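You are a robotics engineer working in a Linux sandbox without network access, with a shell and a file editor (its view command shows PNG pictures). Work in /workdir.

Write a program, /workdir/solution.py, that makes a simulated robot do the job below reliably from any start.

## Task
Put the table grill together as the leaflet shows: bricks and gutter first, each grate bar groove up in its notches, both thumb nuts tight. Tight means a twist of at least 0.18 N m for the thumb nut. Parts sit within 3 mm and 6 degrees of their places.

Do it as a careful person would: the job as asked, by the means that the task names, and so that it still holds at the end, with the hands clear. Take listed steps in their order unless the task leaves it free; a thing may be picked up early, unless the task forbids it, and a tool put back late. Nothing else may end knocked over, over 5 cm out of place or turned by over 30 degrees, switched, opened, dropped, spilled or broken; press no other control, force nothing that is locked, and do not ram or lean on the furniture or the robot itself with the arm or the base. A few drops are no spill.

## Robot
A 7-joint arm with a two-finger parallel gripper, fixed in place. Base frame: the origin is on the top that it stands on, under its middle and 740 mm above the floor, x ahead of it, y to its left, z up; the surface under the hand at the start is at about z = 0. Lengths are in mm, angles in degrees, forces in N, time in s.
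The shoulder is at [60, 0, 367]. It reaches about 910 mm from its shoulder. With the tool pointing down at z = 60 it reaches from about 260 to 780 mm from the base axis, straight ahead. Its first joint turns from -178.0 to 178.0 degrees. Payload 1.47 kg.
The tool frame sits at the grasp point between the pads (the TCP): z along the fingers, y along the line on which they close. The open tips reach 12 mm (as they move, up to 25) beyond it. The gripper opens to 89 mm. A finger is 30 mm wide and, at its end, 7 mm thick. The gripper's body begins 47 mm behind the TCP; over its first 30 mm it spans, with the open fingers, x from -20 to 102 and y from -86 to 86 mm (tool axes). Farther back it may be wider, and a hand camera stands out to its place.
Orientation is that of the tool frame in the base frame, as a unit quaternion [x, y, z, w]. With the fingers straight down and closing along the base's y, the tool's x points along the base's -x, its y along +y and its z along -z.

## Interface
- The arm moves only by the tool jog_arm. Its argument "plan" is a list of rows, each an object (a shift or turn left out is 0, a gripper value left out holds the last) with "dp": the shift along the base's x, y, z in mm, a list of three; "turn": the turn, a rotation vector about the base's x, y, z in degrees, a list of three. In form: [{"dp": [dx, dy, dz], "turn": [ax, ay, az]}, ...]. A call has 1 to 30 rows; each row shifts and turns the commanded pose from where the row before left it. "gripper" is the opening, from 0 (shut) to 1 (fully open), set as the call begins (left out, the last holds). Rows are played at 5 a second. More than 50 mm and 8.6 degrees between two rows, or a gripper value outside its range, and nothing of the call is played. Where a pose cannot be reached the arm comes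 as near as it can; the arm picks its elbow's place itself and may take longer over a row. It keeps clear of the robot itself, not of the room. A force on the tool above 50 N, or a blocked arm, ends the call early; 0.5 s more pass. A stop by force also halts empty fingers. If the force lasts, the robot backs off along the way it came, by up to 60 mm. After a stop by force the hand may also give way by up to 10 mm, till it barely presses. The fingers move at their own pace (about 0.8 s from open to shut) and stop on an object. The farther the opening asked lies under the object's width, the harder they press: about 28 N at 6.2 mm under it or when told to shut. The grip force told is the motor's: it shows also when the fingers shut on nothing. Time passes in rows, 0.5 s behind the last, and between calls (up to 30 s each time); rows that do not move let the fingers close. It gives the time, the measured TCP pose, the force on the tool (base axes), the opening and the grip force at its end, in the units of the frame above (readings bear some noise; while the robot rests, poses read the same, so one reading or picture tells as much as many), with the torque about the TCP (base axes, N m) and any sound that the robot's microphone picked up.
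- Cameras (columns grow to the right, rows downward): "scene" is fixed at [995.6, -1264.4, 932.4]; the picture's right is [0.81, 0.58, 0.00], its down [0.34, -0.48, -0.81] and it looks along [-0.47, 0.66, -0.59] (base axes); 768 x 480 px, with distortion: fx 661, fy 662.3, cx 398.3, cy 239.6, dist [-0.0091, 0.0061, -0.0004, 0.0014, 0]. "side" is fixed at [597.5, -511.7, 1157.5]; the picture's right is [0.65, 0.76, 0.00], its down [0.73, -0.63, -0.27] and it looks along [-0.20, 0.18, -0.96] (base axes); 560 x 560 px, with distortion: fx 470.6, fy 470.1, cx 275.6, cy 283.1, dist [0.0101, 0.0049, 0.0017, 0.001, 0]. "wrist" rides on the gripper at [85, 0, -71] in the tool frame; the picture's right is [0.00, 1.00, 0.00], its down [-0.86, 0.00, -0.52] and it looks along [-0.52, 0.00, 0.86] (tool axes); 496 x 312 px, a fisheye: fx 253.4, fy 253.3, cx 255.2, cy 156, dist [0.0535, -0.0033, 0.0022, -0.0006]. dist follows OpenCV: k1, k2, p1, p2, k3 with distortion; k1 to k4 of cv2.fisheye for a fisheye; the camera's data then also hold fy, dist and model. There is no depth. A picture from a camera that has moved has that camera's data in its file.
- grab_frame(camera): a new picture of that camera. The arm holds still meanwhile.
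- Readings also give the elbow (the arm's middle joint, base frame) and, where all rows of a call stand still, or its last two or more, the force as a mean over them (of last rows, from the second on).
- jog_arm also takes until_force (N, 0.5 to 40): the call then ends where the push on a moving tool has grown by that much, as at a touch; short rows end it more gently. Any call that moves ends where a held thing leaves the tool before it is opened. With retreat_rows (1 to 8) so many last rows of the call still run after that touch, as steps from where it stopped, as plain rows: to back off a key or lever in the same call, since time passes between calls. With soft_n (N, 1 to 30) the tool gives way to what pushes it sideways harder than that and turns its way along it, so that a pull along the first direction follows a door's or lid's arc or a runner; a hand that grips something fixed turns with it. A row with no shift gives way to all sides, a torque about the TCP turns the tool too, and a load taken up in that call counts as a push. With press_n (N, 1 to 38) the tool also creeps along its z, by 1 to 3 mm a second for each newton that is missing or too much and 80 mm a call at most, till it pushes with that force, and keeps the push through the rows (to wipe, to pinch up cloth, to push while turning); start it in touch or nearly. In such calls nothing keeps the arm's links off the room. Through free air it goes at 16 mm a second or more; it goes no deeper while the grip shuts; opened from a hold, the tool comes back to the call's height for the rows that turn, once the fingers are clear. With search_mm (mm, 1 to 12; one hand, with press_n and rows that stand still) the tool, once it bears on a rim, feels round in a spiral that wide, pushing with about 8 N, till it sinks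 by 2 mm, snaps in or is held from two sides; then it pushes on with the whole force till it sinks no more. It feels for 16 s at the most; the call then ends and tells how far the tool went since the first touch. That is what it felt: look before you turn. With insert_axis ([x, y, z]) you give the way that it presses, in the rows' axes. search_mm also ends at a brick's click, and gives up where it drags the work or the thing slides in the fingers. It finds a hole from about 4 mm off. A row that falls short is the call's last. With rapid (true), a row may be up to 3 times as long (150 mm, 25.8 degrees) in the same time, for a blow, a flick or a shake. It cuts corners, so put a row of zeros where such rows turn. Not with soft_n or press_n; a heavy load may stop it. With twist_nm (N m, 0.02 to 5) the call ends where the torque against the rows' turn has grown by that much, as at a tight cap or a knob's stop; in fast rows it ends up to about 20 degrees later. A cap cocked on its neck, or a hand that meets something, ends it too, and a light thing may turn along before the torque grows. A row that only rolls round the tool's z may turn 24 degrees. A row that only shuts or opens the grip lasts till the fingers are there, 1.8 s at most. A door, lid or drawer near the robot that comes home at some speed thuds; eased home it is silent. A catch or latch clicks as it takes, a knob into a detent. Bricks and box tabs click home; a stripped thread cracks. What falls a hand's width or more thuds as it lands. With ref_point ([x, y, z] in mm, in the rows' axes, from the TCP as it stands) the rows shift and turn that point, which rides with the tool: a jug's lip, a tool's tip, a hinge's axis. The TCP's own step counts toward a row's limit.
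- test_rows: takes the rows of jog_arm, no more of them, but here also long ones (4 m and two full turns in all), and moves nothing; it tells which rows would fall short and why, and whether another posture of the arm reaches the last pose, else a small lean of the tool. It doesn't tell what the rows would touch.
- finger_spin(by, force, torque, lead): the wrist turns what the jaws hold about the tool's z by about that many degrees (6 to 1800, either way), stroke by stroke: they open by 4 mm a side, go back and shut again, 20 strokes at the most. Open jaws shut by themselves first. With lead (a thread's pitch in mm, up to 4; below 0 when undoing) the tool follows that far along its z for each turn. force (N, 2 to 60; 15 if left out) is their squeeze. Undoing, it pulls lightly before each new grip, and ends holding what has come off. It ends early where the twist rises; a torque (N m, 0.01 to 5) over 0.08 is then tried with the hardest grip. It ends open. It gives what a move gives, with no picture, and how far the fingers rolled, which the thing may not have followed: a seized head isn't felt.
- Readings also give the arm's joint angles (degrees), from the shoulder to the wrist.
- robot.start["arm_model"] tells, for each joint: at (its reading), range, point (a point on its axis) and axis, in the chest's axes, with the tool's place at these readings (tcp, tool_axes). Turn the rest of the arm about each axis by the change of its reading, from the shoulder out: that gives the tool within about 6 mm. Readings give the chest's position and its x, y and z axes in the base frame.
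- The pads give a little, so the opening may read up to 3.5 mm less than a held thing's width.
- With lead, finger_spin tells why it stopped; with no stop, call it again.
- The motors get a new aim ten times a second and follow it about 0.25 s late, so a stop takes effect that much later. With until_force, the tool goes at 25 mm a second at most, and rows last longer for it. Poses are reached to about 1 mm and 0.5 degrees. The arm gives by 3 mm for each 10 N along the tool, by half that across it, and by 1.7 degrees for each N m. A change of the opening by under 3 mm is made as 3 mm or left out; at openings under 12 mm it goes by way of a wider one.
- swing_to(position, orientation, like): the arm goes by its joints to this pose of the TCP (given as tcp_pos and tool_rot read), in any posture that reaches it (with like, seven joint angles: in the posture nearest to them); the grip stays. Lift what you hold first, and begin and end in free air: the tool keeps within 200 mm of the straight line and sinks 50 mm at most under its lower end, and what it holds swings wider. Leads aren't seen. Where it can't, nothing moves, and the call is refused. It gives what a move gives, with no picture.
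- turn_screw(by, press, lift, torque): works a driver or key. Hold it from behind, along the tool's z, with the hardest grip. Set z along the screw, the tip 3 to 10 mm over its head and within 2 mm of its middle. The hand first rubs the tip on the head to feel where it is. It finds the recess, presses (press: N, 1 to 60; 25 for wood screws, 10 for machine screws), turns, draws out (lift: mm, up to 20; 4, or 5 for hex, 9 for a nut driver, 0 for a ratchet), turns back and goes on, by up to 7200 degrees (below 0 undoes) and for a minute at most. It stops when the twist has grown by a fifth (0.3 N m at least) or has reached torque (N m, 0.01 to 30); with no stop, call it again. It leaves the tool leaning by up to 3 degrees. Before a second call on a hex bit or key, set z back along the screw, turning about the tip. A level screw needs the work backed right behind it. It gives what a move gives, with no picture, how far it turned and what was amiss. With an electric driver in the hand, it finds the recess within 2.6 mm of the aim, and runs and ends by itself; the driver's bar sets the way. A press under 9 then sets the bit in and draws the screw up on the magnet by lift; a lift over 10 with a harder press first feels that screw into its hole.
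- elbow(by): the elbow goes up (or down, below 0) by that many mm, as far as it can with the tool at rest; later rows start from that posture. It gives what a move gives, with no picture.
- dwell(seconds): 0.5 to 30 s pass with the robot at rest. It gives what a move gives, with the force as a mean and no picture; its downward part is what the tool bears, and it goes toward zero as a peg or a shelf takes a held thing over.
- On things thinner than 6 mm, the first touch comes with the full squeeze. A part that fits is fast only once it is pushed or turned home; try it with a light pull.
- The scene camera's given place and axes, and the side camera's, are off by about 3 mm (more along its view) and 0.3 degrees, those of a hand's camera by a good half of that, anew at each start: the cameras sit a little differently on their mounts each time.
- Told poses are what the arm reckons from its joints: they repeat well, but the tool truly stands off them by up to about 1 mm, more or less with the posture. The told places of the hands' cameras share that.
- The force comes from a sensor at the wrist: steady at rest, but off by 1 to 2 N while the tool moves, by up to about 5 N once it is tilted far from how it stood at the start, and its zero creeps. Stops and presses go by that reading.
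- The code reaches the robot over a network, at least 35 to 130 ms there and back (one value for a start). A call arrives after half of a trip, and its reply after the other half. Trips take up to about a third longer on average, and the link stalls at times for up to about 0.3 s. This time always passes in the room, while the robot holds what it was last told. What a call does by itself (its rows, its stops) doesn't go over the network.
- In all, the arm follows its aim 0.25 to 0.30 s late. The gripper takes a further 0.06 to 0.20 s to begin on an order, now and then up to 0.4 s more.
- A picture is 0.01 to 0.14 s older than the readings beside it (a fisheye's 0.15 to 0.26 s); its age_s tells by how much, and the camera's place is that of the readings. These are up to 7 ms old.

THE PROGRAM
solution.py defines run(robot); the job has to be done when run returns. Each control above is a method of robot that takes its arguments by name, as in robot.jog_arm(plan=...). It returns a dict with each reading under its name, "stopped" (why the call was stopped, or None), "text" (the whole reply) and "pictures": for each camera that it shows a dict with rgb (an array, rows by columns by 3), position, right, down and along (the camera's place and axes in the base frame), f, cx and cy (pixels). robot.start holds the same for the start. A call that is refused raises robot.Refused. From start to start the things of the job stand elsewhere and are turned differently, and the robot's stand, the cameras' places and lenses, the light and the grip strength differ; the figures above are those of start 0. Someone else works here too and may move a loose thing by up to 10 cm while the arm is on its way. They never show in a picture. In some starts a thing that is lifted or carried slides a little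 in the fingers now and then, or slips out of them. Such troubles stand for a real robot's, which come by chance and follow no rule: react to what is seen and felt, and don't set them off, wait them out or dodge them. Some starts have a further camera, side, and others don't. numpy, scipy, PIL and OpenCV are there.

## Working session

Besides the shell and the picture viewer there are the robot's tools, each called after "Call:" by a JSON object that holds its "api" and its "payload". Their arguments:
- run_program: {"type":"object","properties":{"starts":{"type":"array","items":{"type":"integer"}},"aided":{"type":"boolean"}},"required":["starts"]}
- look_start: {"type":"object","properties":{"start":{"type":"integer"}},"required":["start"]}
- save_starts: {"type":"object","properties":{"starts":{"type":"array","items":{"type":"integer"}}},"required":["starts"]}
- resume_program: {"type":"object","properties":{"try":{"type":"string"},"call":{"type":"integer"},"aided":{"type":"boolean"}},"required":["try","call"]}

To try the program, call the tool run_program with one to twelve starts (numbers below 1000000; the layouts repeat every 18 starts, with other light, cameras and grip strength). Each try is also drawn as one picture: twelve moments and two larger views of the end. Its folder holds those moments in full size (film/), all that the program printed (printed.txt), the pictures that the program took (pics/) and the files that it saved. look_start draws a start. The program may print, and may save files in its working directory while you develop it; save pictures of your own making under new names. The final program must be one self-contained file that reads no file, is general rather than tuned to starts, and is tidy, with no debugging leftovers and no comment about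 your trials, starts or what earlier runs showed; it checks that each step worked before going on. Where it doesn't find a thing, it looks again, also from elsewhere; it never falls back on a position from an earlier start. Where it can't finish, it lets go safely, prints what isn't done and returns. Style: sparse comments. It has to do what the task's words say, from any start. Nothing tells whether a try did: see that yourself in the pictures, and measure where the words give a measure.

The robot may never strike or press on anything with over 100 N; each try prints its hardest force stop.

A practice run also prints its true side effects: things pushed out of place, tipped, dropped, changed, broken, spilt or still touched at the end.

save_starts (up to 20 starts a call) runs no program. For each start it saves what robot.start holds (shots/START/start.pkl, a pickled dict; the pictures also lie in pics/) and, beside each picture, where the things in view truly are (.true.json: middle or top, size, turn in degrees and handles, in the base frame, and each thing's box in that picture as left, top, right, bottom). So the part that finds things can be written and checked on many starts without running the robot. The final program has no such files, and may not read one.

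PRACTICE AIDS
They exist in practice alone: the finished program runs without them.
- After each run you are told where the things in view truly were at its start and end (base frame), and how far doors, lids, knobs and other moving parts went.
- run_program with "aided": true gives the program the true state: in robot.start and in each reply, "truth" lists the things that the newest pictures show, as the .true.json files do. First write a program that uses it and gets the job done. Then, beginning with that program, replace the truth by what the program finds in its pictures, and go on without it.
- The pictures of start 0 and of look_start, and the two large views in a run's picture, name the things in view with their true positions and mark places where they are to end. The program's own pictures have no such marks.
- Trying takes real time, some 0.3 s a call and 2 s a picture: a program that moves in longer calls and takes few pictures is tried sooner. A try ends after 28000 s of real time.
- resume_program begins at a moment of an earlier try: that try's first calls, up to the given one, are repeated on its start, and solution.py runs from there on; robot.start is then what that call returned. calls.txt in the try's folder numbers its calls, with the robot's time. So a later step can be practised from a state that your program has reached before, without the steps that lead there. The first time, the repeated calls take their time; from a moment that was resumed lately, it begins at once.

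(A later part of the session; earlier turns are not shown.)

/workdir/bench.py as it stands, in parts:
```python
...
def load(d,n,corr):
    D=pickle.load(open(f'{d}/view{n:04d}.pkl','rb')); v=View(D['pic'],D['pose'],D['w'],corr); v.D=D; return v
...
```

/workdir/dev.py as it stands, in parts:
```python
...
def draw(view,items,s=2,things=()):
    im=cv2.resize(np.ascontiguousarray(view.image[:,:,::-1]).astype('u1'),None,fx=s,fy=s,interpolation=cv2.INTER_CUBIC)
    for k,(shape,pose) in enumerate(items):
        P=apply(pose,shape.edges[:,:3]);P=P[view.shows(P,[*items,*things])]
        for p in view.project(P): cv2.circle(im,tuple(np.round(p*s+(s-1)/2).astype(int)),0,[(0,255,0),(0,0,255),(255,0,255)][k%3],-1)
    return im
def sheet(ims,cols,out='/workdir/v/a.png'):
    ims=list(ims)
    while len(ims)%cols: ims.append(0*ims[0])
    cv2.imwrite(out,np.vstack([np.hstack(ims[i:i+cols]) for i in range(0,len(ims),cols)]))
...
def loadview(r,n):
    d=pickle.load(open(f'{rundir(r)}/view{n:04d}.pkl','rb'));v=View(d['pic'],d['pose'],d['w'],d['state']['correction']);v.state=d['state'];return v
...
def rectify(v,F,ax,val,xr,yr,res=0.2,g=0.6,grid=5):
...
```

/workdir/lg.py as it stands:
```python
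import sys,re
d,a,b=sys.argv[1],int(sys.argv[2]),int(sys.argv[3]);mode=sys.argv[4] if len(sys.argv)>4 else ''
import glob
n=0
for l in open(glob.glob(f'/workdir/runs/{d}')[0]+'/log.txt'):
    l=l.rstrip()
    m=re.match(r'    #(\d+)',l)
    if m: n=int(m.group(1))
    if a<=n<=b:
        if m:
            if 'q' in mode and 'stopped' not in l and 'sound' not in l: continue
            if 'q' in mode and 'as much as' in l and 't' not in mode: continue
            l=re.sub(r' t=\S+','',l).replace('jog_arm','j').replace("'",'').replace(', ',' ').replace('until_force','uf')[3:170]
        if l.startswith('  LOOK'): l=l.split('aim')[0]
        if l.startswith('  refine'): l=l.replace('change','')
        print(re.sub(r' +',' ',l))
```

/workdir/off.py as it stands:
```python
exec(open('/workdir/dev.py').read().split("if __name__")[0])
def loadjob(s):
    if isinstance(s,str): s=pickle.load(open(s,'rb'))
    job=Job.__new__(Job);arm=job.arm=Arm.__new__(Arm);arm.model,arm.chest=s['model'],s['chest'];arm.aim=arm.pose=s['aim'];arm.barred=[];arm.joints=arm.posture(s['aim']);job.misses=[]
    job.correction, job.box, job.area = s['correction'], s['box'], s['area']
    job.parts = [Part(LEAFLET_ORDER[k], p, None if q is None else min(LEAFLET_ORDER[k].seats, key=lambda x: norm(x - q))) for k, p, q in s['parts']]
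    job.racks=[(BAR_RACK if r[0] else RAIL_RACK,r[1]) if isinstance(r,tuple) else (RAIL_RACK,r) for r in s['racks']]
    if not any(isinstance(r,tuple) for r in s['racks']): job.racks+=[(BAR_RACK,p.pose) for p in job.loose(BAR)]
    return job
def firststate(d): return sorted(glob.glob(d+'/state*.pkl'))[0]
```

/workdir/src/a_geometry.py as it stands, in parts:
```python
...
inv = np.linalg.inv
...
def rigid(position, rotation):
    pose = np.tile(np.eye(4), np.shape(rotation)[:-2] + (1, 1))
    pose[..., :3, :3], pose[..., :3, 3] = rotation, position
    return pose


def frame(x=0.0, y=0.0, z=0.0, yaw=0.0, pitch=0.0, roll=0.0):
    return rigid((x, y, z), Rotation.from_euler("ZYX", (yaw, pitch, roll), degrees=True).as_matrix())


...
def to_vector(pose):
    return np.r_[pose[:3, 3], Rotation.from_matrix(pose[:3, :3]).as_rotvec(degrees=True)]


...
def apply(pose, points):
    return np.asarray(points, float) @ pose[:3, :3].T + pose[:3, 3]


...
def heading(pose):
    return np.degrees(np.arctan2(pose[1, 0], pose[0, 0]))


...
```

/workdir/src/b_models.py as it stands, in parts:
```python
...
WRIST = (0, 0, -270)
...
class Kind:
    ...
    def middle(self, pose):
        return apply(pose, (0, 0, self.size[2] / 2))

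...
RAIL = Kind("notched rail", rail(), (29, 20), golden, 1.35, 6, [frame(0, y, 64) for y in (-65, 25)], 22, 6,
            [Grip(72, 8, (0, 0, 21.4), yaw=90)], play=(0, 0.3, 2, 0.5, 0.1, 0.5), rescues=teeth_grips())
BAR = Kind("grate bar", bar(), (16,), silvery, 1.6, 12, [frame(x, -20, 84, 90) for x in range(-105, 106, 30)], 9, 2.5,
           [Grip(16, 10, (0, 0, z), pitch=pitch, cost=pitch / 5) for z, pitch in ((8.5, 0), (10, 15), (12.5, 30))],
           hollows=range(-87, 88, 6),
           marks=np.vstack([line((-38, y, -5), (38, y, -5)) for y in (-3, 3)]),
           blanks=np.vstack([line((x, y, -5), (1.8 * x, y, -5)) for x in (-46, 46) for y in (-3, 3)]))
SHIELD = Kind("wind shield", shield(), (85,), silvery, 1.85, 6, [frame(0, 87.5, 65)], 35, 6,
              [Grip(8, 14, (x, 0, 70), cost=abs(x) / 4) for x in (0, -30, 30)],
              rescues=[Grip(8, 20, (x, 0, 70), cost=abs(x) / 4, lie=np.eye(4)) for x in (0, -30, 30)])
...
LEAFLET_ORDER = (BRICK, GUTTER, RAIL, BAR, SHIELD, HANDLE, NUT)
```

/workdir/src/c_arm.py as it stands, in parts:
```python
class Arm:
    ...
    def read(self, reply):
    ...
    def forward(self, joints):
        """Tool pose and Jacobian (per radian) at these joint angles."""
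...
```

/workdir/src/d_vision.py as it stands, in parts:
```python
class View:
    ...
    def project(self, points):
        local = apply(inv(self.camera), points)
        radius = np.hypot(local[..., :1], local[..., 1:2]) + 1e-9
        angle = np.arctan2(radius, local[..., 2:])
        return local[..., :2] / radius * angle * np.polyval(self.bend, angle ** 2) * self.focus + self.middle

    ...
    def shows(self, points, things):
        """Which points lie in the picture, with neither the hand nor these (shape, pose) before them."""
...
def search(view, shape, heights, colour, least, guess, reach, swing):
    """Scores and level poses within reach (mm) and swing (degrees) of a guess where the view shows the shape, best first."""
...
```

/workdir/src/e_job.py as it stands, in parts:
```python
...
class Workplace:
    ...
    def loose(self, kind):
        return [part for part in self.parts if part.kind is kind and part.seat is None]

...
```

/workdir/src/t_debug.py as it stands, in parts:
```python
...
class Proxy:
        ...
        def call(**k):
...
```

```bash
cd /workdir && cat > fg.py <<'E'
"""fetch grasps: the calls between plan and HELD"""
import sys,re,glob
d,a,b=sys.argv[1],int(sys.argv[2]),int(sys.argv[3]);n=0;on=False
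for l in open(glob.glob(f'/workdir/runs/{d}')[0]+'/log.txt'):
    m=re.match(r'    #(\d+)',l)
    if m: n=int(m.group(1))
    if not a<=n<=b: continue
    l=re.sub(r' +',' ',l.rstrip())
    if l.startswith('SIGHT'): print(re.sub(r'\[\d+, \d+(, \d+)?\] ','',l))
    if l.startswith(' plan') and 'None' not in l: print(l);on=True
    elif l.startswith(' HELD'): on=False;print(l[:11])
    elif on and l.startswith(' refine'): print('  ',l.split(' at ')[0].split('share')[1].replace('change',''))
    elif on and m and ('stopped' in l or "'gripper': 0.0}" in l or 'leant' in l): print('  ',re.sub(r' t=\S+ jog_arm| M=.*?\]|stopped in|the force on the tool.*','',l).replace(', ',' ')[:120])
E
python fg.py 034_start46 65 290;python fg.py 034_start47 167 300
```

```text
SIGHT firebrick True [ 364.9 -387.9 61.7] h 178 tilt 48 y_z -0.01 true ([364.0, -388.0, 63.0], -1.0, 47)
SIGHT firebrick True [ 364.7 -388.1 61.8] h -2 tilt 48 y_z 0.01 true ([364.0, -388.0, 63.0], -1.0, 47)
 plan firebrick grip 249 take psi -91 give psi 119
    0.52  [-0. -0.33 -0. -0. -0. -0.45]
    #93 3 {'gripper': 0.0} p=[359.3 -379.6 76.1] w=74.9/27.5 F=[1.0 0.2 3.3]
    #94 8 {'until_force': 9} p=[359.7 -381.6 84.6] w=63.1/16.4 F=[-0.3 2.6 18.6]  row 2: 
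    #95 4 {'until_force': 9} p=[359.2 -382.7 90.4] w=55.1/12.6 F=[-1.1 -0.2 10.8]  row 3: 
 HELD False
SIGHT firebrick True [ 367.9 -391. 62.8] h -1 tilt 51 y_z 0.00 true ([367.0, -391.0, 64.0], -1.0, 51)
 plan firebrick grip 48 take psi 179 give psi -91
    0.14  [ 0. 0.32 0. -0. -0. 0.33]
    #116 3 {'gripper': 0.0} p=[369.2 -394.7 100.8] w=58.1/28.4 F=[1.0 -8.4 -1.0]
    #117 8 {'until_force': 9} p=[369.7 -394.0 100.9] w=57.8/27.4 F=[2.9 0.2 -0.3]  row 2: 
 HELD False
SIGHT firebrick True [ 368.3 -391.1 62.6] h -1 tilt 51 y_z 0.01 true ([367.0, -391.0, 64.0], -1.0, 51)
 plan firebrick grip 51 take psi 179 give psi -61
    0.20  [-0. 0. -0. 0. -0. -0.63]
    #139 3 {'gripper': 0.0} p=[372.8 -394.3 108.8] w=58.1/27.9 F=[0.8 -3.9 0.9]
    #140 8 {'until_force': 9} p=[374.3 -391.3 107.9] w=58.1/28.0 F=[3.0 -0.4 -1.6]  row 3: 
 HELD False
SIGHT firebrick True [ 369.8 -388.4 63. ] h 180 tilt 51 y_z -0.01 true ([368.0, -388.0, 64.0], 0.0, 51)
 plan firebrick grip 174 take psi -90 give psi 119
    0.61  [-0. -0.17 -0. -0. -0. -0.53]
    #162 3 {'gripper': 0.0} p=[363.4 -380.4 75.8] w=74.9/27.8 F=[0.9 -0.8 3.4]
    #163 8 {'until_force': 9} p=[362.9 -381.4 85.1] w=61.9/27.8 F=[-2.2 5.7 20.2]  row 2: 
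    #164 3 {'until_force': 9} p=[362.6 -381.5 90.5] w=54.3/22.0 F=[-3.3 2.8 14.1]  row 3: 
 HELD False
SIGHT firebrick True [ 373.9 -388.1 64.1] h -0 tilt 59 y_z 0.01 true ([373.0, -388.0, 66.0], 0.0, 59)
 plan firebrick grip 279 take psi -90 give psi 119
    0.76  [-0. -0.94 -0. -0. -0. 0.57]
    #185 3 {'gripper': 0.0} p=[364.4 -373.0 77.2] w=75.2/27.5 F=[1.4 -1.0 3.6]
    #186 8 {'until_force': 9} p=[364.7 -373.6 86.4] w=62.3/18.4 F=[-3.0 5.0 21.8]  row 2: 
    #187 4 {'until_force': 9} p=[363.1 -373.7 92.7] w=53.2/25.2 F=[-3.5 3.9 16.0]  row 3: 
 HELD False
SIGHT firebrick True [ 362.9 -387.4 65. ] h 60 tilt 89 y_z 0.02 true ([362.0, -388.0, 66.0], -44.0, 90)
SIGHT firebrick True [ 363.8 -389. 65.7] h -23 tilt 88 y_z -0.01 true ([362.0, -388.0, 66.0], -44.0, 90)
 plan firebrick grip 96 take psi -1 give psi -91
    0.75  [ 0. 1.04 0. 0. 0. -0.86]
    #218 3 {'gripper': 0.0} p=[387.1 -390.6 91.5] w=58.1/28.3 F=[-0.8 -2.1 1.1]
    #219 8 {'until_force': 9} p=[388.3 -390.1 91.7] w=57.8/28.5 F=[2.0 -2.4 -1.8]  row 2: 
 HELD False
SIGHT firebrick True [ 363.4 -387.6 65.1] h 103 tilt 90 y_z -0.03 true ([363.0, -388.0, 66.0], -44.0, 90)
 plan firebrick grip 126 take psi 2 give psi -61
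    0.36  [-0. 0.97 -0. 0. -0. -0.33]
    #241 3 {'gripper': 0.0} p=[388.3 -390.5 102.9] w=58.1/27.8 F=[1.6 -2.7 -1.4]
    #242 8 {'until_force': 9} p=[388.6 -389.4 102.9] w=58.1/27.6 F=[1.6 -0.7 -1.8]  row 2: 
 HELD False
SIGHT firebrick True [ 363.6 -387.8 65.7] h 55 tilt 89 y_z -0.02 true ([364.0, -387.0, 66.0], -43.0, 90)
 plan firebrick grip 525 take psi -90 give psi -61
    0.71  [-0. 0.52 -0. -0. -0. 0.4 ]
    #264 3 {'gripper': 0.0} p=[363.5 -387.0 112.9] w=22.0/28.3 F=[0.0 -0.1 0.0]
 HELD True
SIGHT firebrick True [ 482.6 -177.7 36.6] h -45 tilt 90 y_z 0.02 true ([482.0, -178.0, 37.0], 65.0, 90)
 plan firebrick grip 300 take psi 30 give psi -91
    0.80  [-0. 1.07 -0. -0. -0. 1.06]
SIGHT firebrick True [ 270.8 -445.7 43.8] h 81 tilt 8 y_z 0.15 true ([271.0, -446.0, 44.0], -99.0, 172)
SIGHT firebrick True [ 270.8 -445.6 43.4] h -99 tilt 9 y_z -0.15 true ([271.0, -446.0, 44.0], -99.0, 172)
 plan firebrick grip 72 take psi 81 give psi 117
    0.59  [-0. 0.34 -0. 0. -0. 0.3 ]
    #195 3 {'gripper': 0.0} p=[300.6 -428.6 69.8] w=17.3/28.3 F=[14.9 -1.9 11.8]
 HELD False
SIGHT firebrick True [ 245.8 -444.1 45.3] h 88 tilt 12 y_z 0.21 true ([246.0, -444.0, 45.0], -92.0, 169)
SIGHT firebrick True [ 245.9 -444.3 45.2] h 88 tilt 12 y_z 0.21 true ([246.0, -444.0, 45.0], -92.0, 169)
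 plan firebrick grip 13 take psi -92 give psi 147
    0.90  [-0. -0.36 -0. 0. -0. -0.04]
    #225 10 {'until_force': 5} p=[240.9 -444.5 76.1] w=73.4/0.4 F=[0.0 0.9 0.7]  row 8: 
 HELD False
SIGHT firebrick True [ 246. -444. 45.5] h 88 tilt 12 y_z 0.21 true ([246.0, -444.0, 45.0], -92.0, 169)
 plan firebrick grip 2 take psi -92 give psi 147
    0.70  [ 0. -0.1 0. -0. 0. -0.26]
    #245 11 {'until_force': 5} p=[256.1 -444.5 94.2] w=63.7/0.0 F=[-1.0 1.2 1.2]  row 5: 
 HELD False
SIGHT firebrick True [ 246. -444.1 45.1] h -92 tilt 12 y_z -0.20 true ([246.0, -444.0, 45.0], -92.0, 169)
 plan firebrick grip 103 take psi -92 give psi -33
    0.88  [ 0. -0.18 0. 0. 0. -0.3 ]
    #265 11 {'until_force': 5} p=[241.4 -433.2 75.7] w=73.1/0.0 F=[-0.3 1.0 0.5]  row 9: 
 HELD False
SIGHT firebrick True [ 246.1 -444.1 45.5] h -92 tilt 12 y_z -0.21 true ([246.0, -444.0, 45.0], -92.0, 169)
 plan firebrick grip 117 take psi -92 give psi 147
    0.65  [ 0. -0.22 0. -0. 0. -0.07]
    #285 10 {'until_force': 5} p=[240.9 -455.1 74.5] w=79.6/0.3 F=[-1.1 0.8 1.9]  row 9: 
 HELD False
SIGHT firebrick True [ 246. -444.2 45.7] h -92 tilt 12 y_z -0.21 true ([246.0, -444.0, 45.0], -92.0, 169)
 plan firebrick grip 2 take psi 88 give psi 117
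```

```bash
cd /workdir && cat dd.py | head -40; ls runs/034_start46/drop* | tr '\n' ' ' | sed 's/runs.034_start46.drop//g'; ls runs/034_start44/drop* | tr '\n' ' ' | sed 's/runs.034_start44.drop//g'
```

```text
exec(open('/workdir/off.py').read())
def drops(pat='028*'):
    out=[]
    for f in sorted(glob.glob(f'/workdir/runs/{pat}/drop*.pkl')):
        d=pickle.load(open(f,'rb'));d['dir']=f.rsplit('/',1)[0];d['name']=d['dir'][-2:]+'_'+f[-8:-4];d['kind']=LEAFLET_ORDER[d['kind']];out.append(d)
    return out
if __name__=='__main__':
    D=drops()
    for i,d in enumerate(D):
        T=[t for t in d['truth'] or () if d['kind'].name.split()[-1] in t['name']]
        T.sort(key=lambda t:norm(np.array(t['centre'][:2])-d['fell'][:2,3]))
        print(i,d['name'],d['kind'].name,d['fell'][:3,3].round(),round(heading(d['fell'])),d['views'],[(t['centre'],t['size'],t['yaw'],t.get('tilt')) for t in T[:1]])
    print(D[0]['truth'][0])
0075.pkl 0085.pkl 0108.pkl 0131.pkl 0154.pkl 0177.pkl 0200.pkl 0210.pkl 0233.pkl 0256.pkl 0286.pkl 0316.pkl 0400.pkl 0487.pkl 0582.pkl 0628.pkl 0638.pkl 0668.pkl 0718.pkl 0821.pkl 0831.pkl 1064.pkl 1074.pkl 1100.pkl 1361.pkl 1371.pkl 1463.pkl 1473.pkl 1500.pkl 1510.pkl 1540.pkl 1550.pkl 1571.pkl 1581.pkl 1601.pkl 1611.pkl 1632.pkl 1642.pkl 1668.pkl 1678.pkl 1694.pkl 1704.pkl 1725.pkl 1735.pkl 1755.pkl 1765.pkl 1786.pkl 1796.pkl 1817.pkl 1827.pkl 1848.pkl 1858.pkl 1879.pkl 1889.pkl 1909.pkl 1919.pkl 1939.pkl 1949.pkl 0070.pkl 0080.pkl 0110.pkl 0166.pkl 0212.pkl 0340.pkl 0432.pkl 0476.pkl 0499.pkl 0509.pkl 0539.pkl 0672.pkl 0682.pkl 0708.pkl 0718.pkl 0748.pkl 0799.pkl 0833.pkl 0843.pkl 0853.pkl 0863.pkl 0873.pkl 0883.pkl 0893.pkl 0903.pkl 0913.pkl 0923.pkl 0949.pkl 0959.pkl 0980.pkl 1001.pkl 1011.pkl 
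```

```bash
cd /workdir && cat > vd.py <<'E'
"""vd.py run:call[:view] ... : crops of sightings with the found pose"""
exec(open('/workdir/off.py').read())
ims=[]
for a in sys.argv[1:]:
    r,n,*k=a.split(':');r=r.replace('_','_start');d=pickle.load(open(f'runs/{r}/drop{int(n):04d}.pkl','rb'));kind=LEAFLET_ORDER[d['kind']]
    pose=d['found'] if d['found'] is not False else d['fell']
    for i in (map(int,k[0]) if k else [len(d['views'])-1]):
        v=loadview(r,d['views'][i]);im=draw(v,[(kind.shape,pose)] if d['found'] is not False else [],2)
        c=(v.project(kind.middle(pose))*2).astype(int);x=np.clip(c[0]-210,0,992-420);y=np.clip(c[1]-170,0,624-340)
        im=im[y:y+340,x:x+420].copy();cv2.putText(im,a,(4,14),0,0.5,(0,255,255),1);ims.append(im)
sheet(ims,3)
E
rm -f v/a.png; python vd.py 034_46:831:01 034_46:1074:0 034_46:1473:0 034_46:1540:0 034_46:1571:0 034_46:1678:0 034_44:959:0 034_44:682:0
```

```text
(no output)
```

View /workdir/v/a.png

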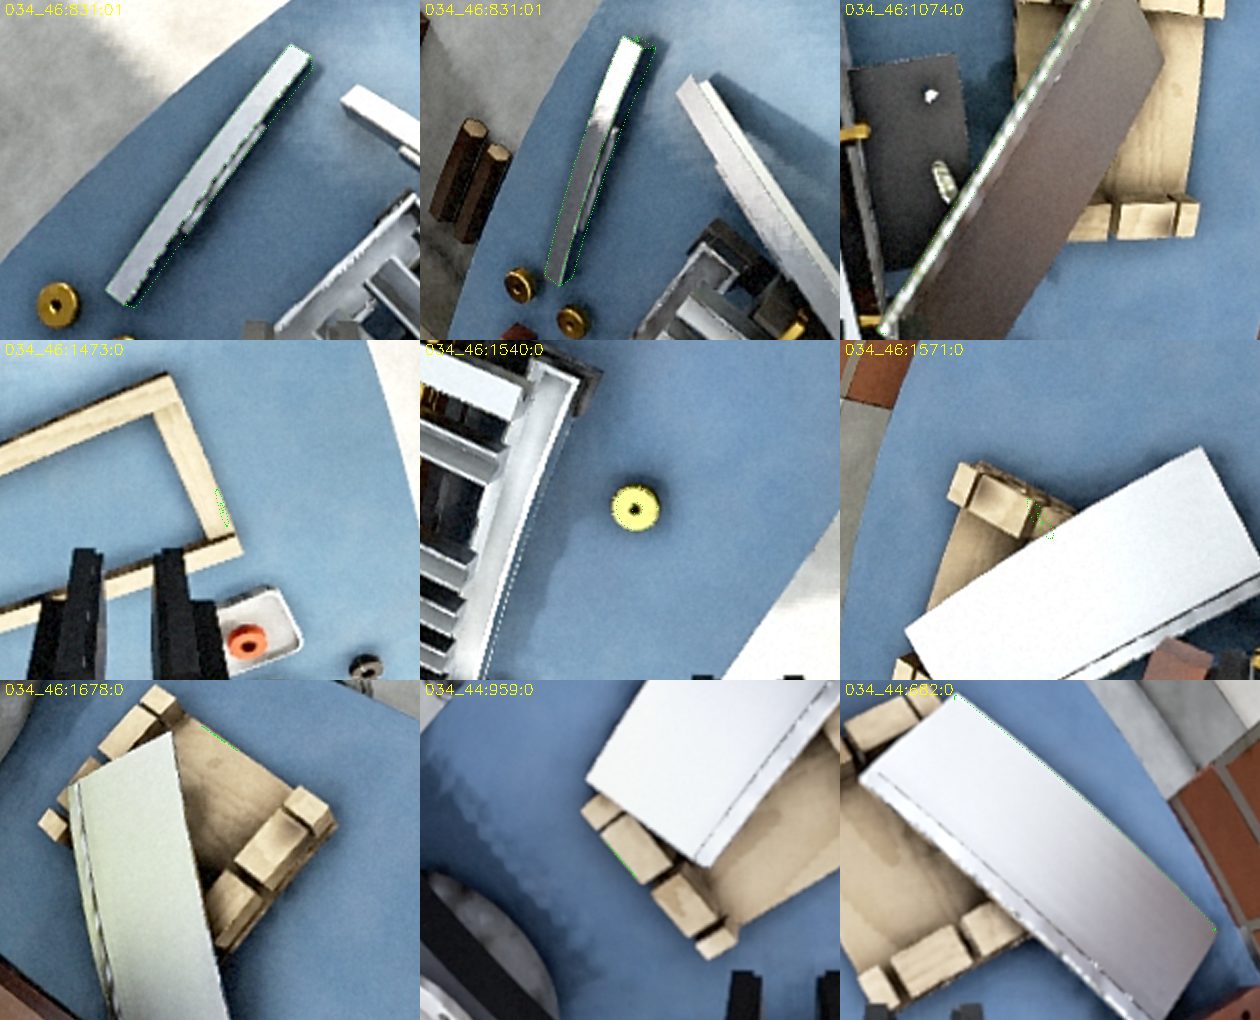

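```bash
cd /workdir && grep -h -B3 leant runs/034_start4[46]/log.txt | grep -E '^    #' | sed -E 's/ t=\S+//; s/ M=\[[^]]*\]//' | cut -c1-330; cat runs/034_start44/printed.txt | tail -3 | cut -c1-200; ls runs/034_start44/film
```

```text
    #1022 jog_arm 3 {'gripper': 0.13513513513513514} p=[230.2, 30.9, 63.1] w=12.0/0.2 F=[-0.9, 0.4, 0.6] 
    #1023 swing_to 0 {} p=[322.7, 112.8, 192.8] w=12.0/0.1 F=[-0.9, -0.2, 0.9] J=[-43 -27  62 152  35  60 156] the arm was blocked; the commanded pose is now the measured one the wrist leant on something, up to 26 N= stops so far=1
    #1025 jog_arm 4 {} p=[303.3, 110.0, 197.7] w=12.0/0.1 F=[-0.2, 0.1, -0.3] stopped in row 3: the arm was blocked (hand on something outside); the the wrist leant on something, up to 57 N= hardest press of base, trunk or arm so far=57 N stops so far=2
    #1679 jog_arm 3 {'gripper': np.float64(0.5405405405405406)} p=[423.5, -39.7, 204.5] w=47.9/0.0 F=[-0.9, -0.5, 0.4] 
    #1680 swing_to 0 {} p=[330.1, 66.2, 195.4] w=47.9/0.0 F=[-1.1, 0.0, 0.7] J=[  -9   -1   14  142   14   68 -111] 
    #1681 jog_arm 22 {'until_force': 8} p=[343.8, 76.2, 101.7] w=47.9/0.0 F=[-1.2, 0.2, 0.0] stopped in row 21: the arm was blocked; the commanded pose is now the  the wrist leant on something, up to 22 N= stops so far=1
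le: the arm was stopped on its way: the arm was blocked; the commanded pose is now the measured one

[0, 0, 0, 0, 0, 0, 2]
00_0s.png
01_56s.png
02_111s.png
03_206s.png
04_328s.png
05_511s.png
06_702s.png
07_915s.png
08_1128s.png
09_1395s.png
10_1650s.png
11_1896s.png
```

```bash
cd /workdir && rm -f v/a.png; python - <<'E'
import cv2,numpy as np,glob
a=cv2.imread('runs/034_start44/film/11_1896s.png');b=cv2.imread('start0/pics/000_side.png');print(a.shape,b.shape)
b=cv2.resize(b,(a.shape[0],a.shape[0]));cv2.imwrite('v/a.png',np.hstack([a,b]))
E
cat > t.py <<'E'
exec(open('/workdir/off.py').read())
np.set_printoptions(precision=0,suppress=True)
job=loadjob(firststate('runs/034_start44'));arm=job.arm
print(arm.model['point'],arm.model['axis'].round(2),arm.model['at'],arm.model['tcp'])
def points(j):
    m,chain,P=arm.model,frame(*arm.chest),[]
    for axis,point,turn in zip(m['axis'],m['point'],np.radians(j-m['at'])):
        P.append(apply(chain,point));R=cv2.Rodrigues(axis*turn)[0];chain=chain@rigid(point-R@point,R)
    return np.array(P)
for j in ([-43,-27,62,152,35,60,156],[-9,-1,14,142,14,68,-111]):
    p=arm.forward(np.array(j))[0];print(points(np.array(j))[3:],p[:3,3],apply(p,WRIST),job.box[:2,3])
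print(loadjob(firststate('runs/034_start46')).box[:2,3])
E
python t.py; python lg.py 034_start44 1012 1023 | cut -c1-170
```

```text
(400, 640, 3) (560, 560, 3)
[[  60.    0.    0.]
 [  60.    0.    0.]
 [   1.   97.  270.]
 [  30.   58.  290.]
 [ 232. -225.  242.]
 [ 232. -225.  242.]
 [ 275. -287.  145.]] [[ 0.  0.  1.]
 [ 1.  1.  0.]
 [-0.  0.  1.]
 [ 1.  1. -0.]
 [ 1. -1. -0.]
 [ 1.  1. -0.]
 [-0. -0. -1.]] [-59. -23.   5. 133.   2.  69. 125.] [ 275. -287.   -4.]
[[ 10. 110. 639.]
 [307. 110. 451.]
 [307. 110. 451.]
 [358. 104. 339.]] [324. 112. 193.] [385.  97. 456.] [ 237. -317.]
[[107.   5. 661.]
 [382.  28. 443.]
 [382.  28. 443.]
 [401.  45. 323.]] [329.  71. 194.] [459.  23. 426.] [ 237. -317.]
[ 311. -292.]
 #1012 j 3 {gripper: np.float64(0.5777027027027027)} p=[310.0 -135.2 216.1] w=50.9/0.0 F=[-0.6 0.4 0.6] M=[-0.03 -0.09 0.0]
 #1013 swing_to 0 {} p=[305.1 32.5 193.7] w=50.9/0.1 F=[-0.6 0.1 0.5] M=[0.01 -0.1 -0.02] J=[ -2 -15 2 155 11 59 164]
 #1014 j 29 {uf: 8} p=[238.1 39.8 66.2] w=50.9/0.0 F=[-1.0 0.4 0.8] M=[0.01 -0.16 0.05]
 #1015 j 2 {} p=[238.2 40.3 66.2] w=50.9/0.1 F=[-0.8 0.6 0.8] M=[-0.01 -0.13 0.05]
 LOOK 1016 
 refine thumb nut share 0.25 [ 0. -1.81 0. 0. 0. 0.06] at [218. 22.27 20.04] 173.65
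 #1017 j 1 {uf: 5} p=[238.0 38.7 66.2] w=50.9/0.0 F=[-0.8 0.5 0.8] M=[0.0 -0.14 0.04]
 #1018 j 10 {uf: 5} p=[229.8 30.8 43.6] w=50.9/0.2 F=[-1.3 0.5 1.3] M=[-0.03 -0.12 0.02] stopped in row 10: the force on the tool changed by as much as was ask
 #1019 j 3 {gripper: np.float64(0.5777027027027027)} p=[229.9 30.8 43.7] w=51.1/0.2 F=[-0.9 0.2 0.7] M=[-0.03 -0.11 0.03]
 #1020 j 1 {} p=[230.1 31.0 62.9] w=50.9/0.1 F=[-0.5 0.6 0.4] M=[-0.03 -0.07 0.02] out of reach approached as far as the arm can=row 1 (row 1: the arm would meet the 
 #1021 j 5 {} p=[230.3 30.9 63.1] w=50.9/0.0 F=[-1.0 0.3 0.6] M=[0.02 -0.14 0.03] out of reach approached as far as the arm can=row 1 (row 1: the arm would meet the r
 HELD False
TRANSFER False [ 444.8 -256. 13.1] h -16 tilt 90 y_z -0.00
 #1022 j 3 {gripper: 0.13513513513513514} p=[230.2 30.9 63.1] w=12.0/0.2 F=[-0.9 0.4 0.6] M=[0.01 -0.13 0.04]
 #1023 swing_to 0 {} p=[322.7 112.8 192.8] w=12.0/0.1 F=[-0.9 -0.2 0.9] M=[0.05 -0.16 -0.03] J=[-43 -27 62 152 35 60 156] the arm was blocked; the commanded pose is
Traceback (most recent call last):
 File "solution.py", line 1680, in run
 try: job.install(kind)
 ~~~~~~~~~~~^^^^^^
 File "solution.py", line 1537, in g
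 r = f(*a, **k)
 File "solution.py", line 1493, in install
 self.retrieve(part, seat)
 ~~~~~~~~~~~~~^^^^^^^^^^^^
 File "solution.py", line 1635, in retrieve
 _retrieve(job, part, seat)
 ~~~~~~~~~^^^^^^^^^^^^^^^^^
 File "solution.py", line 1449, in retrieve
 if not self.locate(part):
 ~~~~~~~~~~~^^^^^^
 File "solution.py", line 1076, in locate
 if self.sight(part) and (norm(kind.middle(part.pose)[:2] - kind.middle(guess)[:2]) < 25
 ~~~~~~~~~~^^^^^^
 File "solution.py", line 1621, in sight
 guess = part.pose; r = _sight(job, part)
 ~~~~~~^^^^^^^^^^^
 File "solution.py", line 1057, in sight
 views = self.look_around(kind, part.pose)
 File "solution.py", line 1617, in around
 views = _around(job, kind, pose); job.seen = [v.n for v in views]; return views
 File "solution.py", line 990, in look_around
 views.append(self.look(tool))
 ~~~~~~~~~^^^^^^
 File "solution.py", line 1537, in g
 r = f(*a, **k)
 File "solution.py", line 964, in look
 self.arm.swing(pose)
 ~~~~~~~~~~~~~~^^^^^^
 File "solution.py", line 493, in swing
 raise Trouble(f"the arm was stopped on its way: {self.stopped}")
<run_path>.Trouble: the arm was stopped on its way: the arm was blocked; the commanded pose is now the measured one
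```

View /workdir/v/a.png

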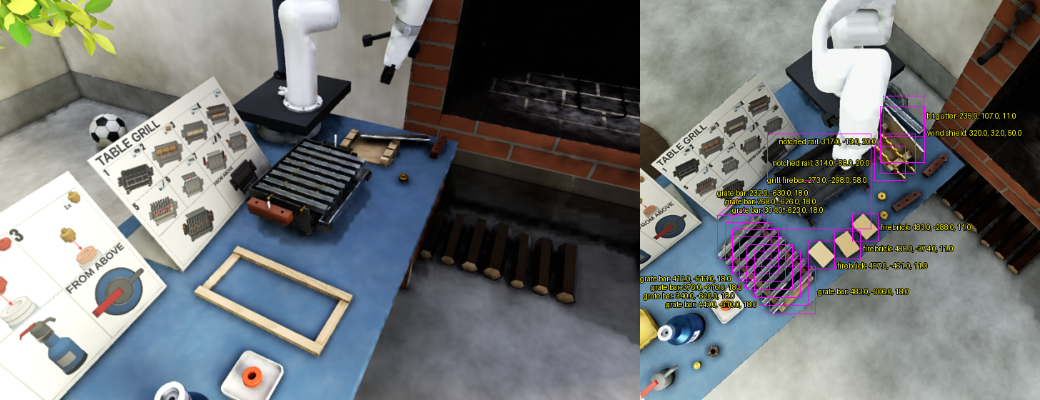

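```bash
cd /workdir && rm -f v/a.png; cat > t.py <<'E'
exec(open('/workdir/off.py').read())
def row(poses):
    yaw=np.degrees(np.angle(sum(np.exp(2j*np.radians(heading(p))) for p in poses)))/2
    return frame(*np.mean([p[:2,3] for p in poses],0),0,yaw)
for r in ('030_start22','030_start33','030_start41','034_start46','034_start44','034_start47'):
    job=loadjob(firststate('runs/'+r))
    F=row([p.pose for p in job.loose(BAR)]);print(r,np.array([to_vector(inv(F)@p.pose)[[0,1]] for p in job.loose(BAR)]).round(0).tolist())
    G=row([p.pose for p in job.loose(RAIL)]);print([to_vector(inv(G)@p.pose)[[0,1,5]].round(1).tolist() for p in job.loose(RAIL)+job.loose(SHIELD)])
r='034_start46';job=loadjob(firststate('runs/'+r));F=row([p.pose for p in job.loose(BAR)])@frame(yaw=90)
ims=[]
for n in pickle.load(open(f'runs/{r}/drop1463.pkl','rb'))['views'][:1]+pickle.load(open(f'runs/{r}/drop1473.pkl','rb'))['views'][:2]:
    v=loadview(r,n);print(apply(inv(F),v.camera[:3,3]));ims.append(rectify(v,F,'z',12,(-170,170),(-85,85),0.55,1.2,10))
r='030_start22';job=loadjob(firststate('runs/'+r));G=row([p.pose for p in job.loose(RAIL)])
V=[loadview(r,int(f[-8:-4])) for f in sorted(glob.glob(f'runs/{r}/view*.pkl'))[-22:]]
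V=[v for v in V if v.shows(apply(G,[(x,y,6) for x in(-90,90) for y in(-40,80)]),[]).all()]
print([apply(inv(G),v.camera[:3,3]).round() for v in V])
for v in V[-3:]: ims.append(rectify(v,G,'z',6,(-170,170),(-65,105),0.55,1.2,10))
sheet(ims,2)
E
python t.py
```

```text
030_start22 [[-0.0, 126.0], [-0.0, 90.0], [0.0, 54.0], [0.0, 18.0], [0.0, -18.0], [-0.0, -90.0], [0.0, -54.0], [-0.0, -126.0]]
[[-0.1, 22.7, -0.1], [0.1, -22.7, 0.1], [-0.5, 69.7, -0.1]]
030_start33 [[-0.0, 90.0], [0.0, 54.0], [-0.0, -18.0], [-0.0, 18.0], [0.0, 126.0], [0.0, -90.0], [0.0, -54.0], [-0.0, -126.0]]
[[0.0, 22.5, 0.1], [-0.0, -22.5, -0.1], [-0.9, 70.1, -0.1]]
030_start41 [[-0.0, -18.0], [0.0, -90.0], [0.0, -54.0], [0.0, 54.0], [0.0, 126.0], [-1.0, 90.0], [-1.0, 18.0], [0.0, -126.0]]
[[0.3, -22.6, 0.1], [-0.3, 22.6, -0.1], [-1.5, 68.6, 0.1]]
034_start46 [[0.0, 90.0], [0.0, 126.0], [-0.0, 18.0], [0.0, -18.0], [-1.0, 54.0], [0.0, -90.0], [1.0, -126.0], [0.0, -54.0]]
[[0.2, -22.7, -0.0], [-0.2, 22.7, 0.0], [-0.8, 68.2, -0.1]]
034_start44 [[0.0, 90.0], [0.0, 54.0], [0.0, 126.0], [-0.0, 18.0], [-0.0, -18.0], [0.0, -54.0], [0.0, -90.0], [-0.0, -126.0]]
[[-0.3, 22.6, -0.1], [0.3, -22.6, 0.1], [-1.0, 69.0, 0.1]]
034_start47 [[-0.0, -18.0], [0.0, -126.0], [-0.0, -90.0], [0.0, -54.0], [0.0, 90.0], [-0.0, 18.0], [-0.0, 54.0], [1.0, 126.0]]
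[[-0.1, 22.7, -0.2], [0.1, -22.7, 0.2], [-1.7, 69.1, -0.0]]
[-183.67 -209.32  325.59]
[-169.55 -167.88  302.21]
[-60.35  36.61 301.55]
[array([113.,  59., 321.]), array([ 85.,  65., 201.]), array([  68., -252.,  255.]), array([  64., -202.,  255.])]
```

View /workdir/v/a.png

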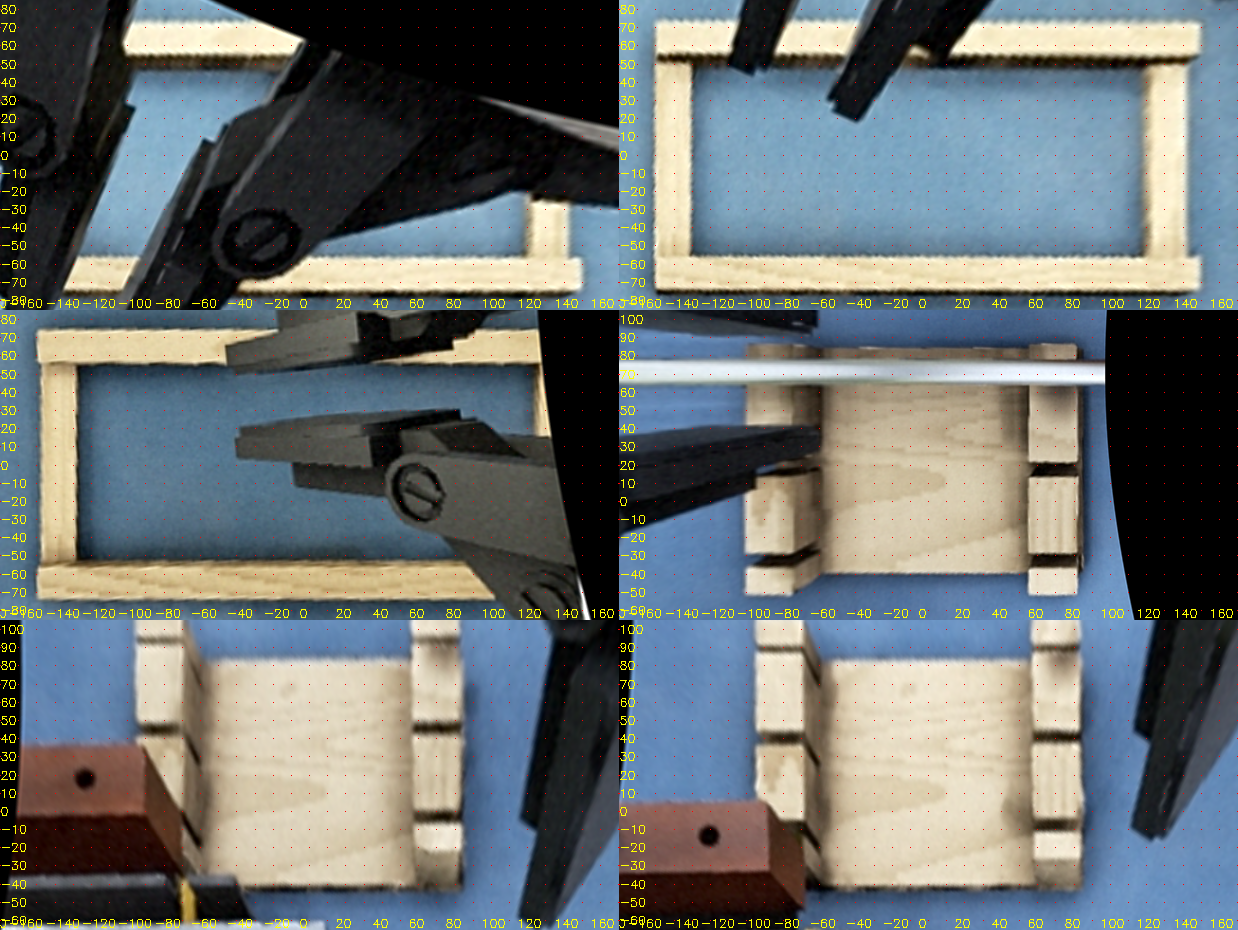

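```bash
cd /workdir && python - <<'E'
import glob,re,numpy as np
for f in sorted(glob.glob('runs/0[23]*/log.txt')):
    L=[l for l in open(f) if not l.startswith('    #')]
    for i,l in enumerate(L):
        if l.startswith('  THERE') and 'False' in l:
            a=L[i-1];nxt=next((x for x in L[i+1:] if x.startswith('  THERE') or x.startswith('FELL')),'');j=L.index(nxt,i+1) if nxt else i
            g=lambda s:re.search(r'at (\[.*)',s).group(1) if ' at [' in s else s[:30]
            print(f[5:16],l.split()[-2],a.split('share')[1][:5],re.sub(' +',' ',g(a)),'->',re.sub(' +',' ',g(L[j-1])))
        if 'REFIND' in l: print(f[5:16],'REFIND')
E
```

```text
025_start31 firebrick  0.00 [ 470.43 -289.22 -0. ] -169.15 -> [ 394.78 -288.24 -0. ] -168.37
025_start31 gutter  0.02 [272.32 117.39 0. ] -1.95 -> [275.12 117.21 0. ] -1.85
025_start31 rail  0.11 [326.49 -36.83 6. ] -9.24 -> [328.28 -35.98 6. ] -10.00
025_start32 firebrick  0.00 [ 463.13 -290.97 0. ] 5.03 -> [ 504.51 -358.82 0. ] -177.70
025_start32 gutter  0.01 [281.21 88.3 0. ] 0.90 -> [284.53 89.01 0. ] 1.10
025_start33 gutter  0.27 [345.44 48.97 -0. ] 1.57 -> [349.1 48.94 -0. ] 1.56
025_start33 gutter  0.03 [ 349.98 -347.39 45.76] -91.52 -> [ 349.98 -347.39 45.76] -91.52
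025_start34 firebrick  0.00 [ 486.85 -289.43 -0. ] 179.41 -> [ 400.3 -283.2 -0. ] 176.04
025_start34 gutter  0.05 [271.04 98.85 -0. ] 8.43 -> [275.24 99.63 -0. ] 8.30
025_start34 shield  0.76 [ 153.01 -294.07 64.89] -94.60 -> [ 153.01 -294.07 64.89] -94.60
025_start35 gutter  0.27 [301.62 93.99 -0. ] -5.97 -> [300.95 94.26 -0. ] -5.81
025_start35 shield  0.57 [285.74 22.16 6. ] 1.29 -> [285.86 22.45 6. ] 2.22
025_start38 rail  0.17 [297.86 -27.94 6. ] 6.09 -> [297.21 -27.34 6. ] 5.96
025_start38 shield  0.56 [288.6 13.47 6. ] 6.61 -> [288.28 13.35 6. ] 6.62
025_start40 gutter  0.04 [337.47 99.17 -0. ] 1.28 -> [335.81 99.38 -0. ] 1.27
025_start40 bar  0.15 [ 375.45 -632.05 12. ] -100.65 -> [ 375.01 -633.73 12. ] -100.67
025_start40 bar  0.07 [ 297.89 -595.79 12. ] -99.08 -> [ 299.18 -595.17 12. ] -99.63
025_start40 bar  0.07 [ 300.48 -190.53 83.93] 4.56 -> [ 300.48 -190.53 83.93] 4.56
025_start41 gutter  0.03 [300.8 104.79 -0. ] 7.15 -> [323.89 107.73 -0. ] 7.11
026_start22 firebrick  0.14 [ 496.66 -281.79 -0. ] 174.70 -> [337.79 98.38 -0. ] 0.61
026_start23 rail  0.29 [306.01 -17.48 6. ] 5.74 -> [ 472.88 -645.03 12. ] -94.12
027_start23 rail  0.31 [306.6 -18.94 6. ] 6.06 -> [ 472.26 -644.63 12. ] -93.53
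028_start32 rail  0.33 [271.87 -15.24 6. ] -2.90 -> [271.87 -15.24 6. ] -2.90
030_start23 nut  0.30 [ 474.82 -135.04 0. ] -60.00 -> [451.16 -56.83 0. ] -60.00
030_start31 firebrick  0.13 [ 461.76 -479.88 -0. ] -172.84 -> [ 486.68 -389.48 -0. ] 173.92
030_start31 rail  0.27 [327.66 -35.35 6. ] -9.26 -> [327.86 -34.74 6. ] -9.28
030_start31 REFIND
030_start31 REFIND
030_start33 firebrick  0.13 [ 492.54 -424.64 -0. ] -171.63 -> [ 425.94 -466.37 -0. ] 8.49
030_start36 REFIND
030_start40 shield  0.26 [354.56 21.28 6. ] 4.16 -> [354.97 22.2 6. ] 3.76
030_start40 REFIND
030_start41 rail  0.37 [306.62 -16.82 6. ] 5.95 -> [306.77 -16.49 6. ] 5.80
034_start44 bar  0.23 [ 443.7 -300.82 5. ] 57.76 -> [ 491.56 -263.17 5. ] 57.99
034_start46 REFIND
034_start47 REFIND
```

```bash
cd /workdir && cat > solution.py <<'E'
import numpy as np
def run(robot):
    r=robot.start
    print(r['joint angles'],r['elbow'],r['tcp_pos'],r['tool_rot'],r['text'][-300:])
    robot.grab_frame(camera='scene')
E
```

```text
(no output)
```

Call:
{"api": "resume_program", "payload": {"try": "034_start46", "call": 1681}}

```text
start 46: the program ran to its end; ended at 3198 s after 1 calls; force stops 0; side effects: tg rest tipped; tg rest on the floor; tg nut1 on the floor; tg bar2 was dropped, not set down; tg gutter was dropped, not set down; tg bar3 was dropped, not set down; picture: runs/036_start46/film.png
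truly, at the start (base frame, mm): grill firebox middle [330.0, -292.0, 58.0], turned 89.0 degrees; firebrick middle [514.0, -478.0, 11.0], turned -158.0 degrees; firebrick middle [511.0, -387.0, 11.0], turned 172.0 degrees; firebrick middle [524.0, -301.0, 11.0], turned -169.0 degrees; fat gutter middle [349.0, 110.0, 11.0], turned 177.0 degrees; notched rail middle [303.0, -59.0, 20.0], turned 175.0 degrees; notched rail middle [307.0, -14.0, 20.0], turned 175.0 degrees; wind shield middle [311.0, 31.0, 50.0], turned 175.0 degrees; grate bar middle [446.0, -637.0, 18.0], turned 174.0 degrees; grate bar middle [410.0, -633.0, 18.0], turned 174.0 degrees; grate bar middle [374.0, -630.0, 18.0], turned 174.0 degrees; grate bar middle [339.0, -626.0, 18.0], turned 174.0 degrees; grate bar middle [303.0, -622.0, 18.0], turned 174.0 degrees; grate bar middle [267.0, -619.0, 18.0], turned 174.0 degrees; grate bar middle [231.0, -615.0, 18.0], turned 174.0 degrees; grate bar middle [195.0, -612.0, 18.0], turned 174.0 degrees
truly, at the end (base frame, mm): grill firebox middle [331.0, -288.0, 58.0], turned 90.0 degrees; firebrick middle [311.0, -289.0, 40.0], turned -90.0 degrees; firebrick middle [311.0, -367.0, 40.0], turned 90.0 degrees; firebrick middle [311.0, -210.0, 40.0], turned -90.0 degrees; fat gutter middle [427.0, -287.0, 57.0], turned -90.0 degrees; notched rail middle [376.0, -287.0, 79.0], turned 90.0 degrees; notched rail middle [285.0, -288.0, 79.0], turned 90.0 degrees; wind shield middle [333.0, -59.0, 27.0], turned 134.0 degrees; grate bar middle [332.0, -393.0, 90.0], turned 90.0 degrees; grate bar middle [331.0, -363.0, 90.0], turned 91.0 degrees; grate bar middle [332.0, -185.0, 92.0], turned -87.0 degrees; grate bar middle [331.0, -333.0, 90.0],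 turned 90.0 degrees; grate bar middle [332.0, -302.0, 90.0], turned 90.0 degrees; grate bar middle [332.0, -272.0, 90.0], turned -90.0 degrees; grate bar middle [453.0, -439.0, 8.0], turned -88.0 degrees; grate bar middle [331.0, -213.0, 90.0], turned -90.0 degrees
[5.2, 22.0, 15.3, 133.1, -15.3, 62.2, -65.4] [215.2, 28.1, 619.8] [344.0, 76.3, 101.4] [0.623, 0.719, -0.299, -0.078] 8]
joints allow a turn about the tool's z of: [300.0, -140.0]
the wrist leant on something, up to 22 N
chest position: [0.1, -0.0, 367.0]
chest axes: [[1.0, 0.0, 0.0], [0.0, 1.0, 0.0], [0.0, 0.0, 1.0]]
stops so far: 1
stopped in row 21: the arm was blocked; the commanded pose is now the measured one
```

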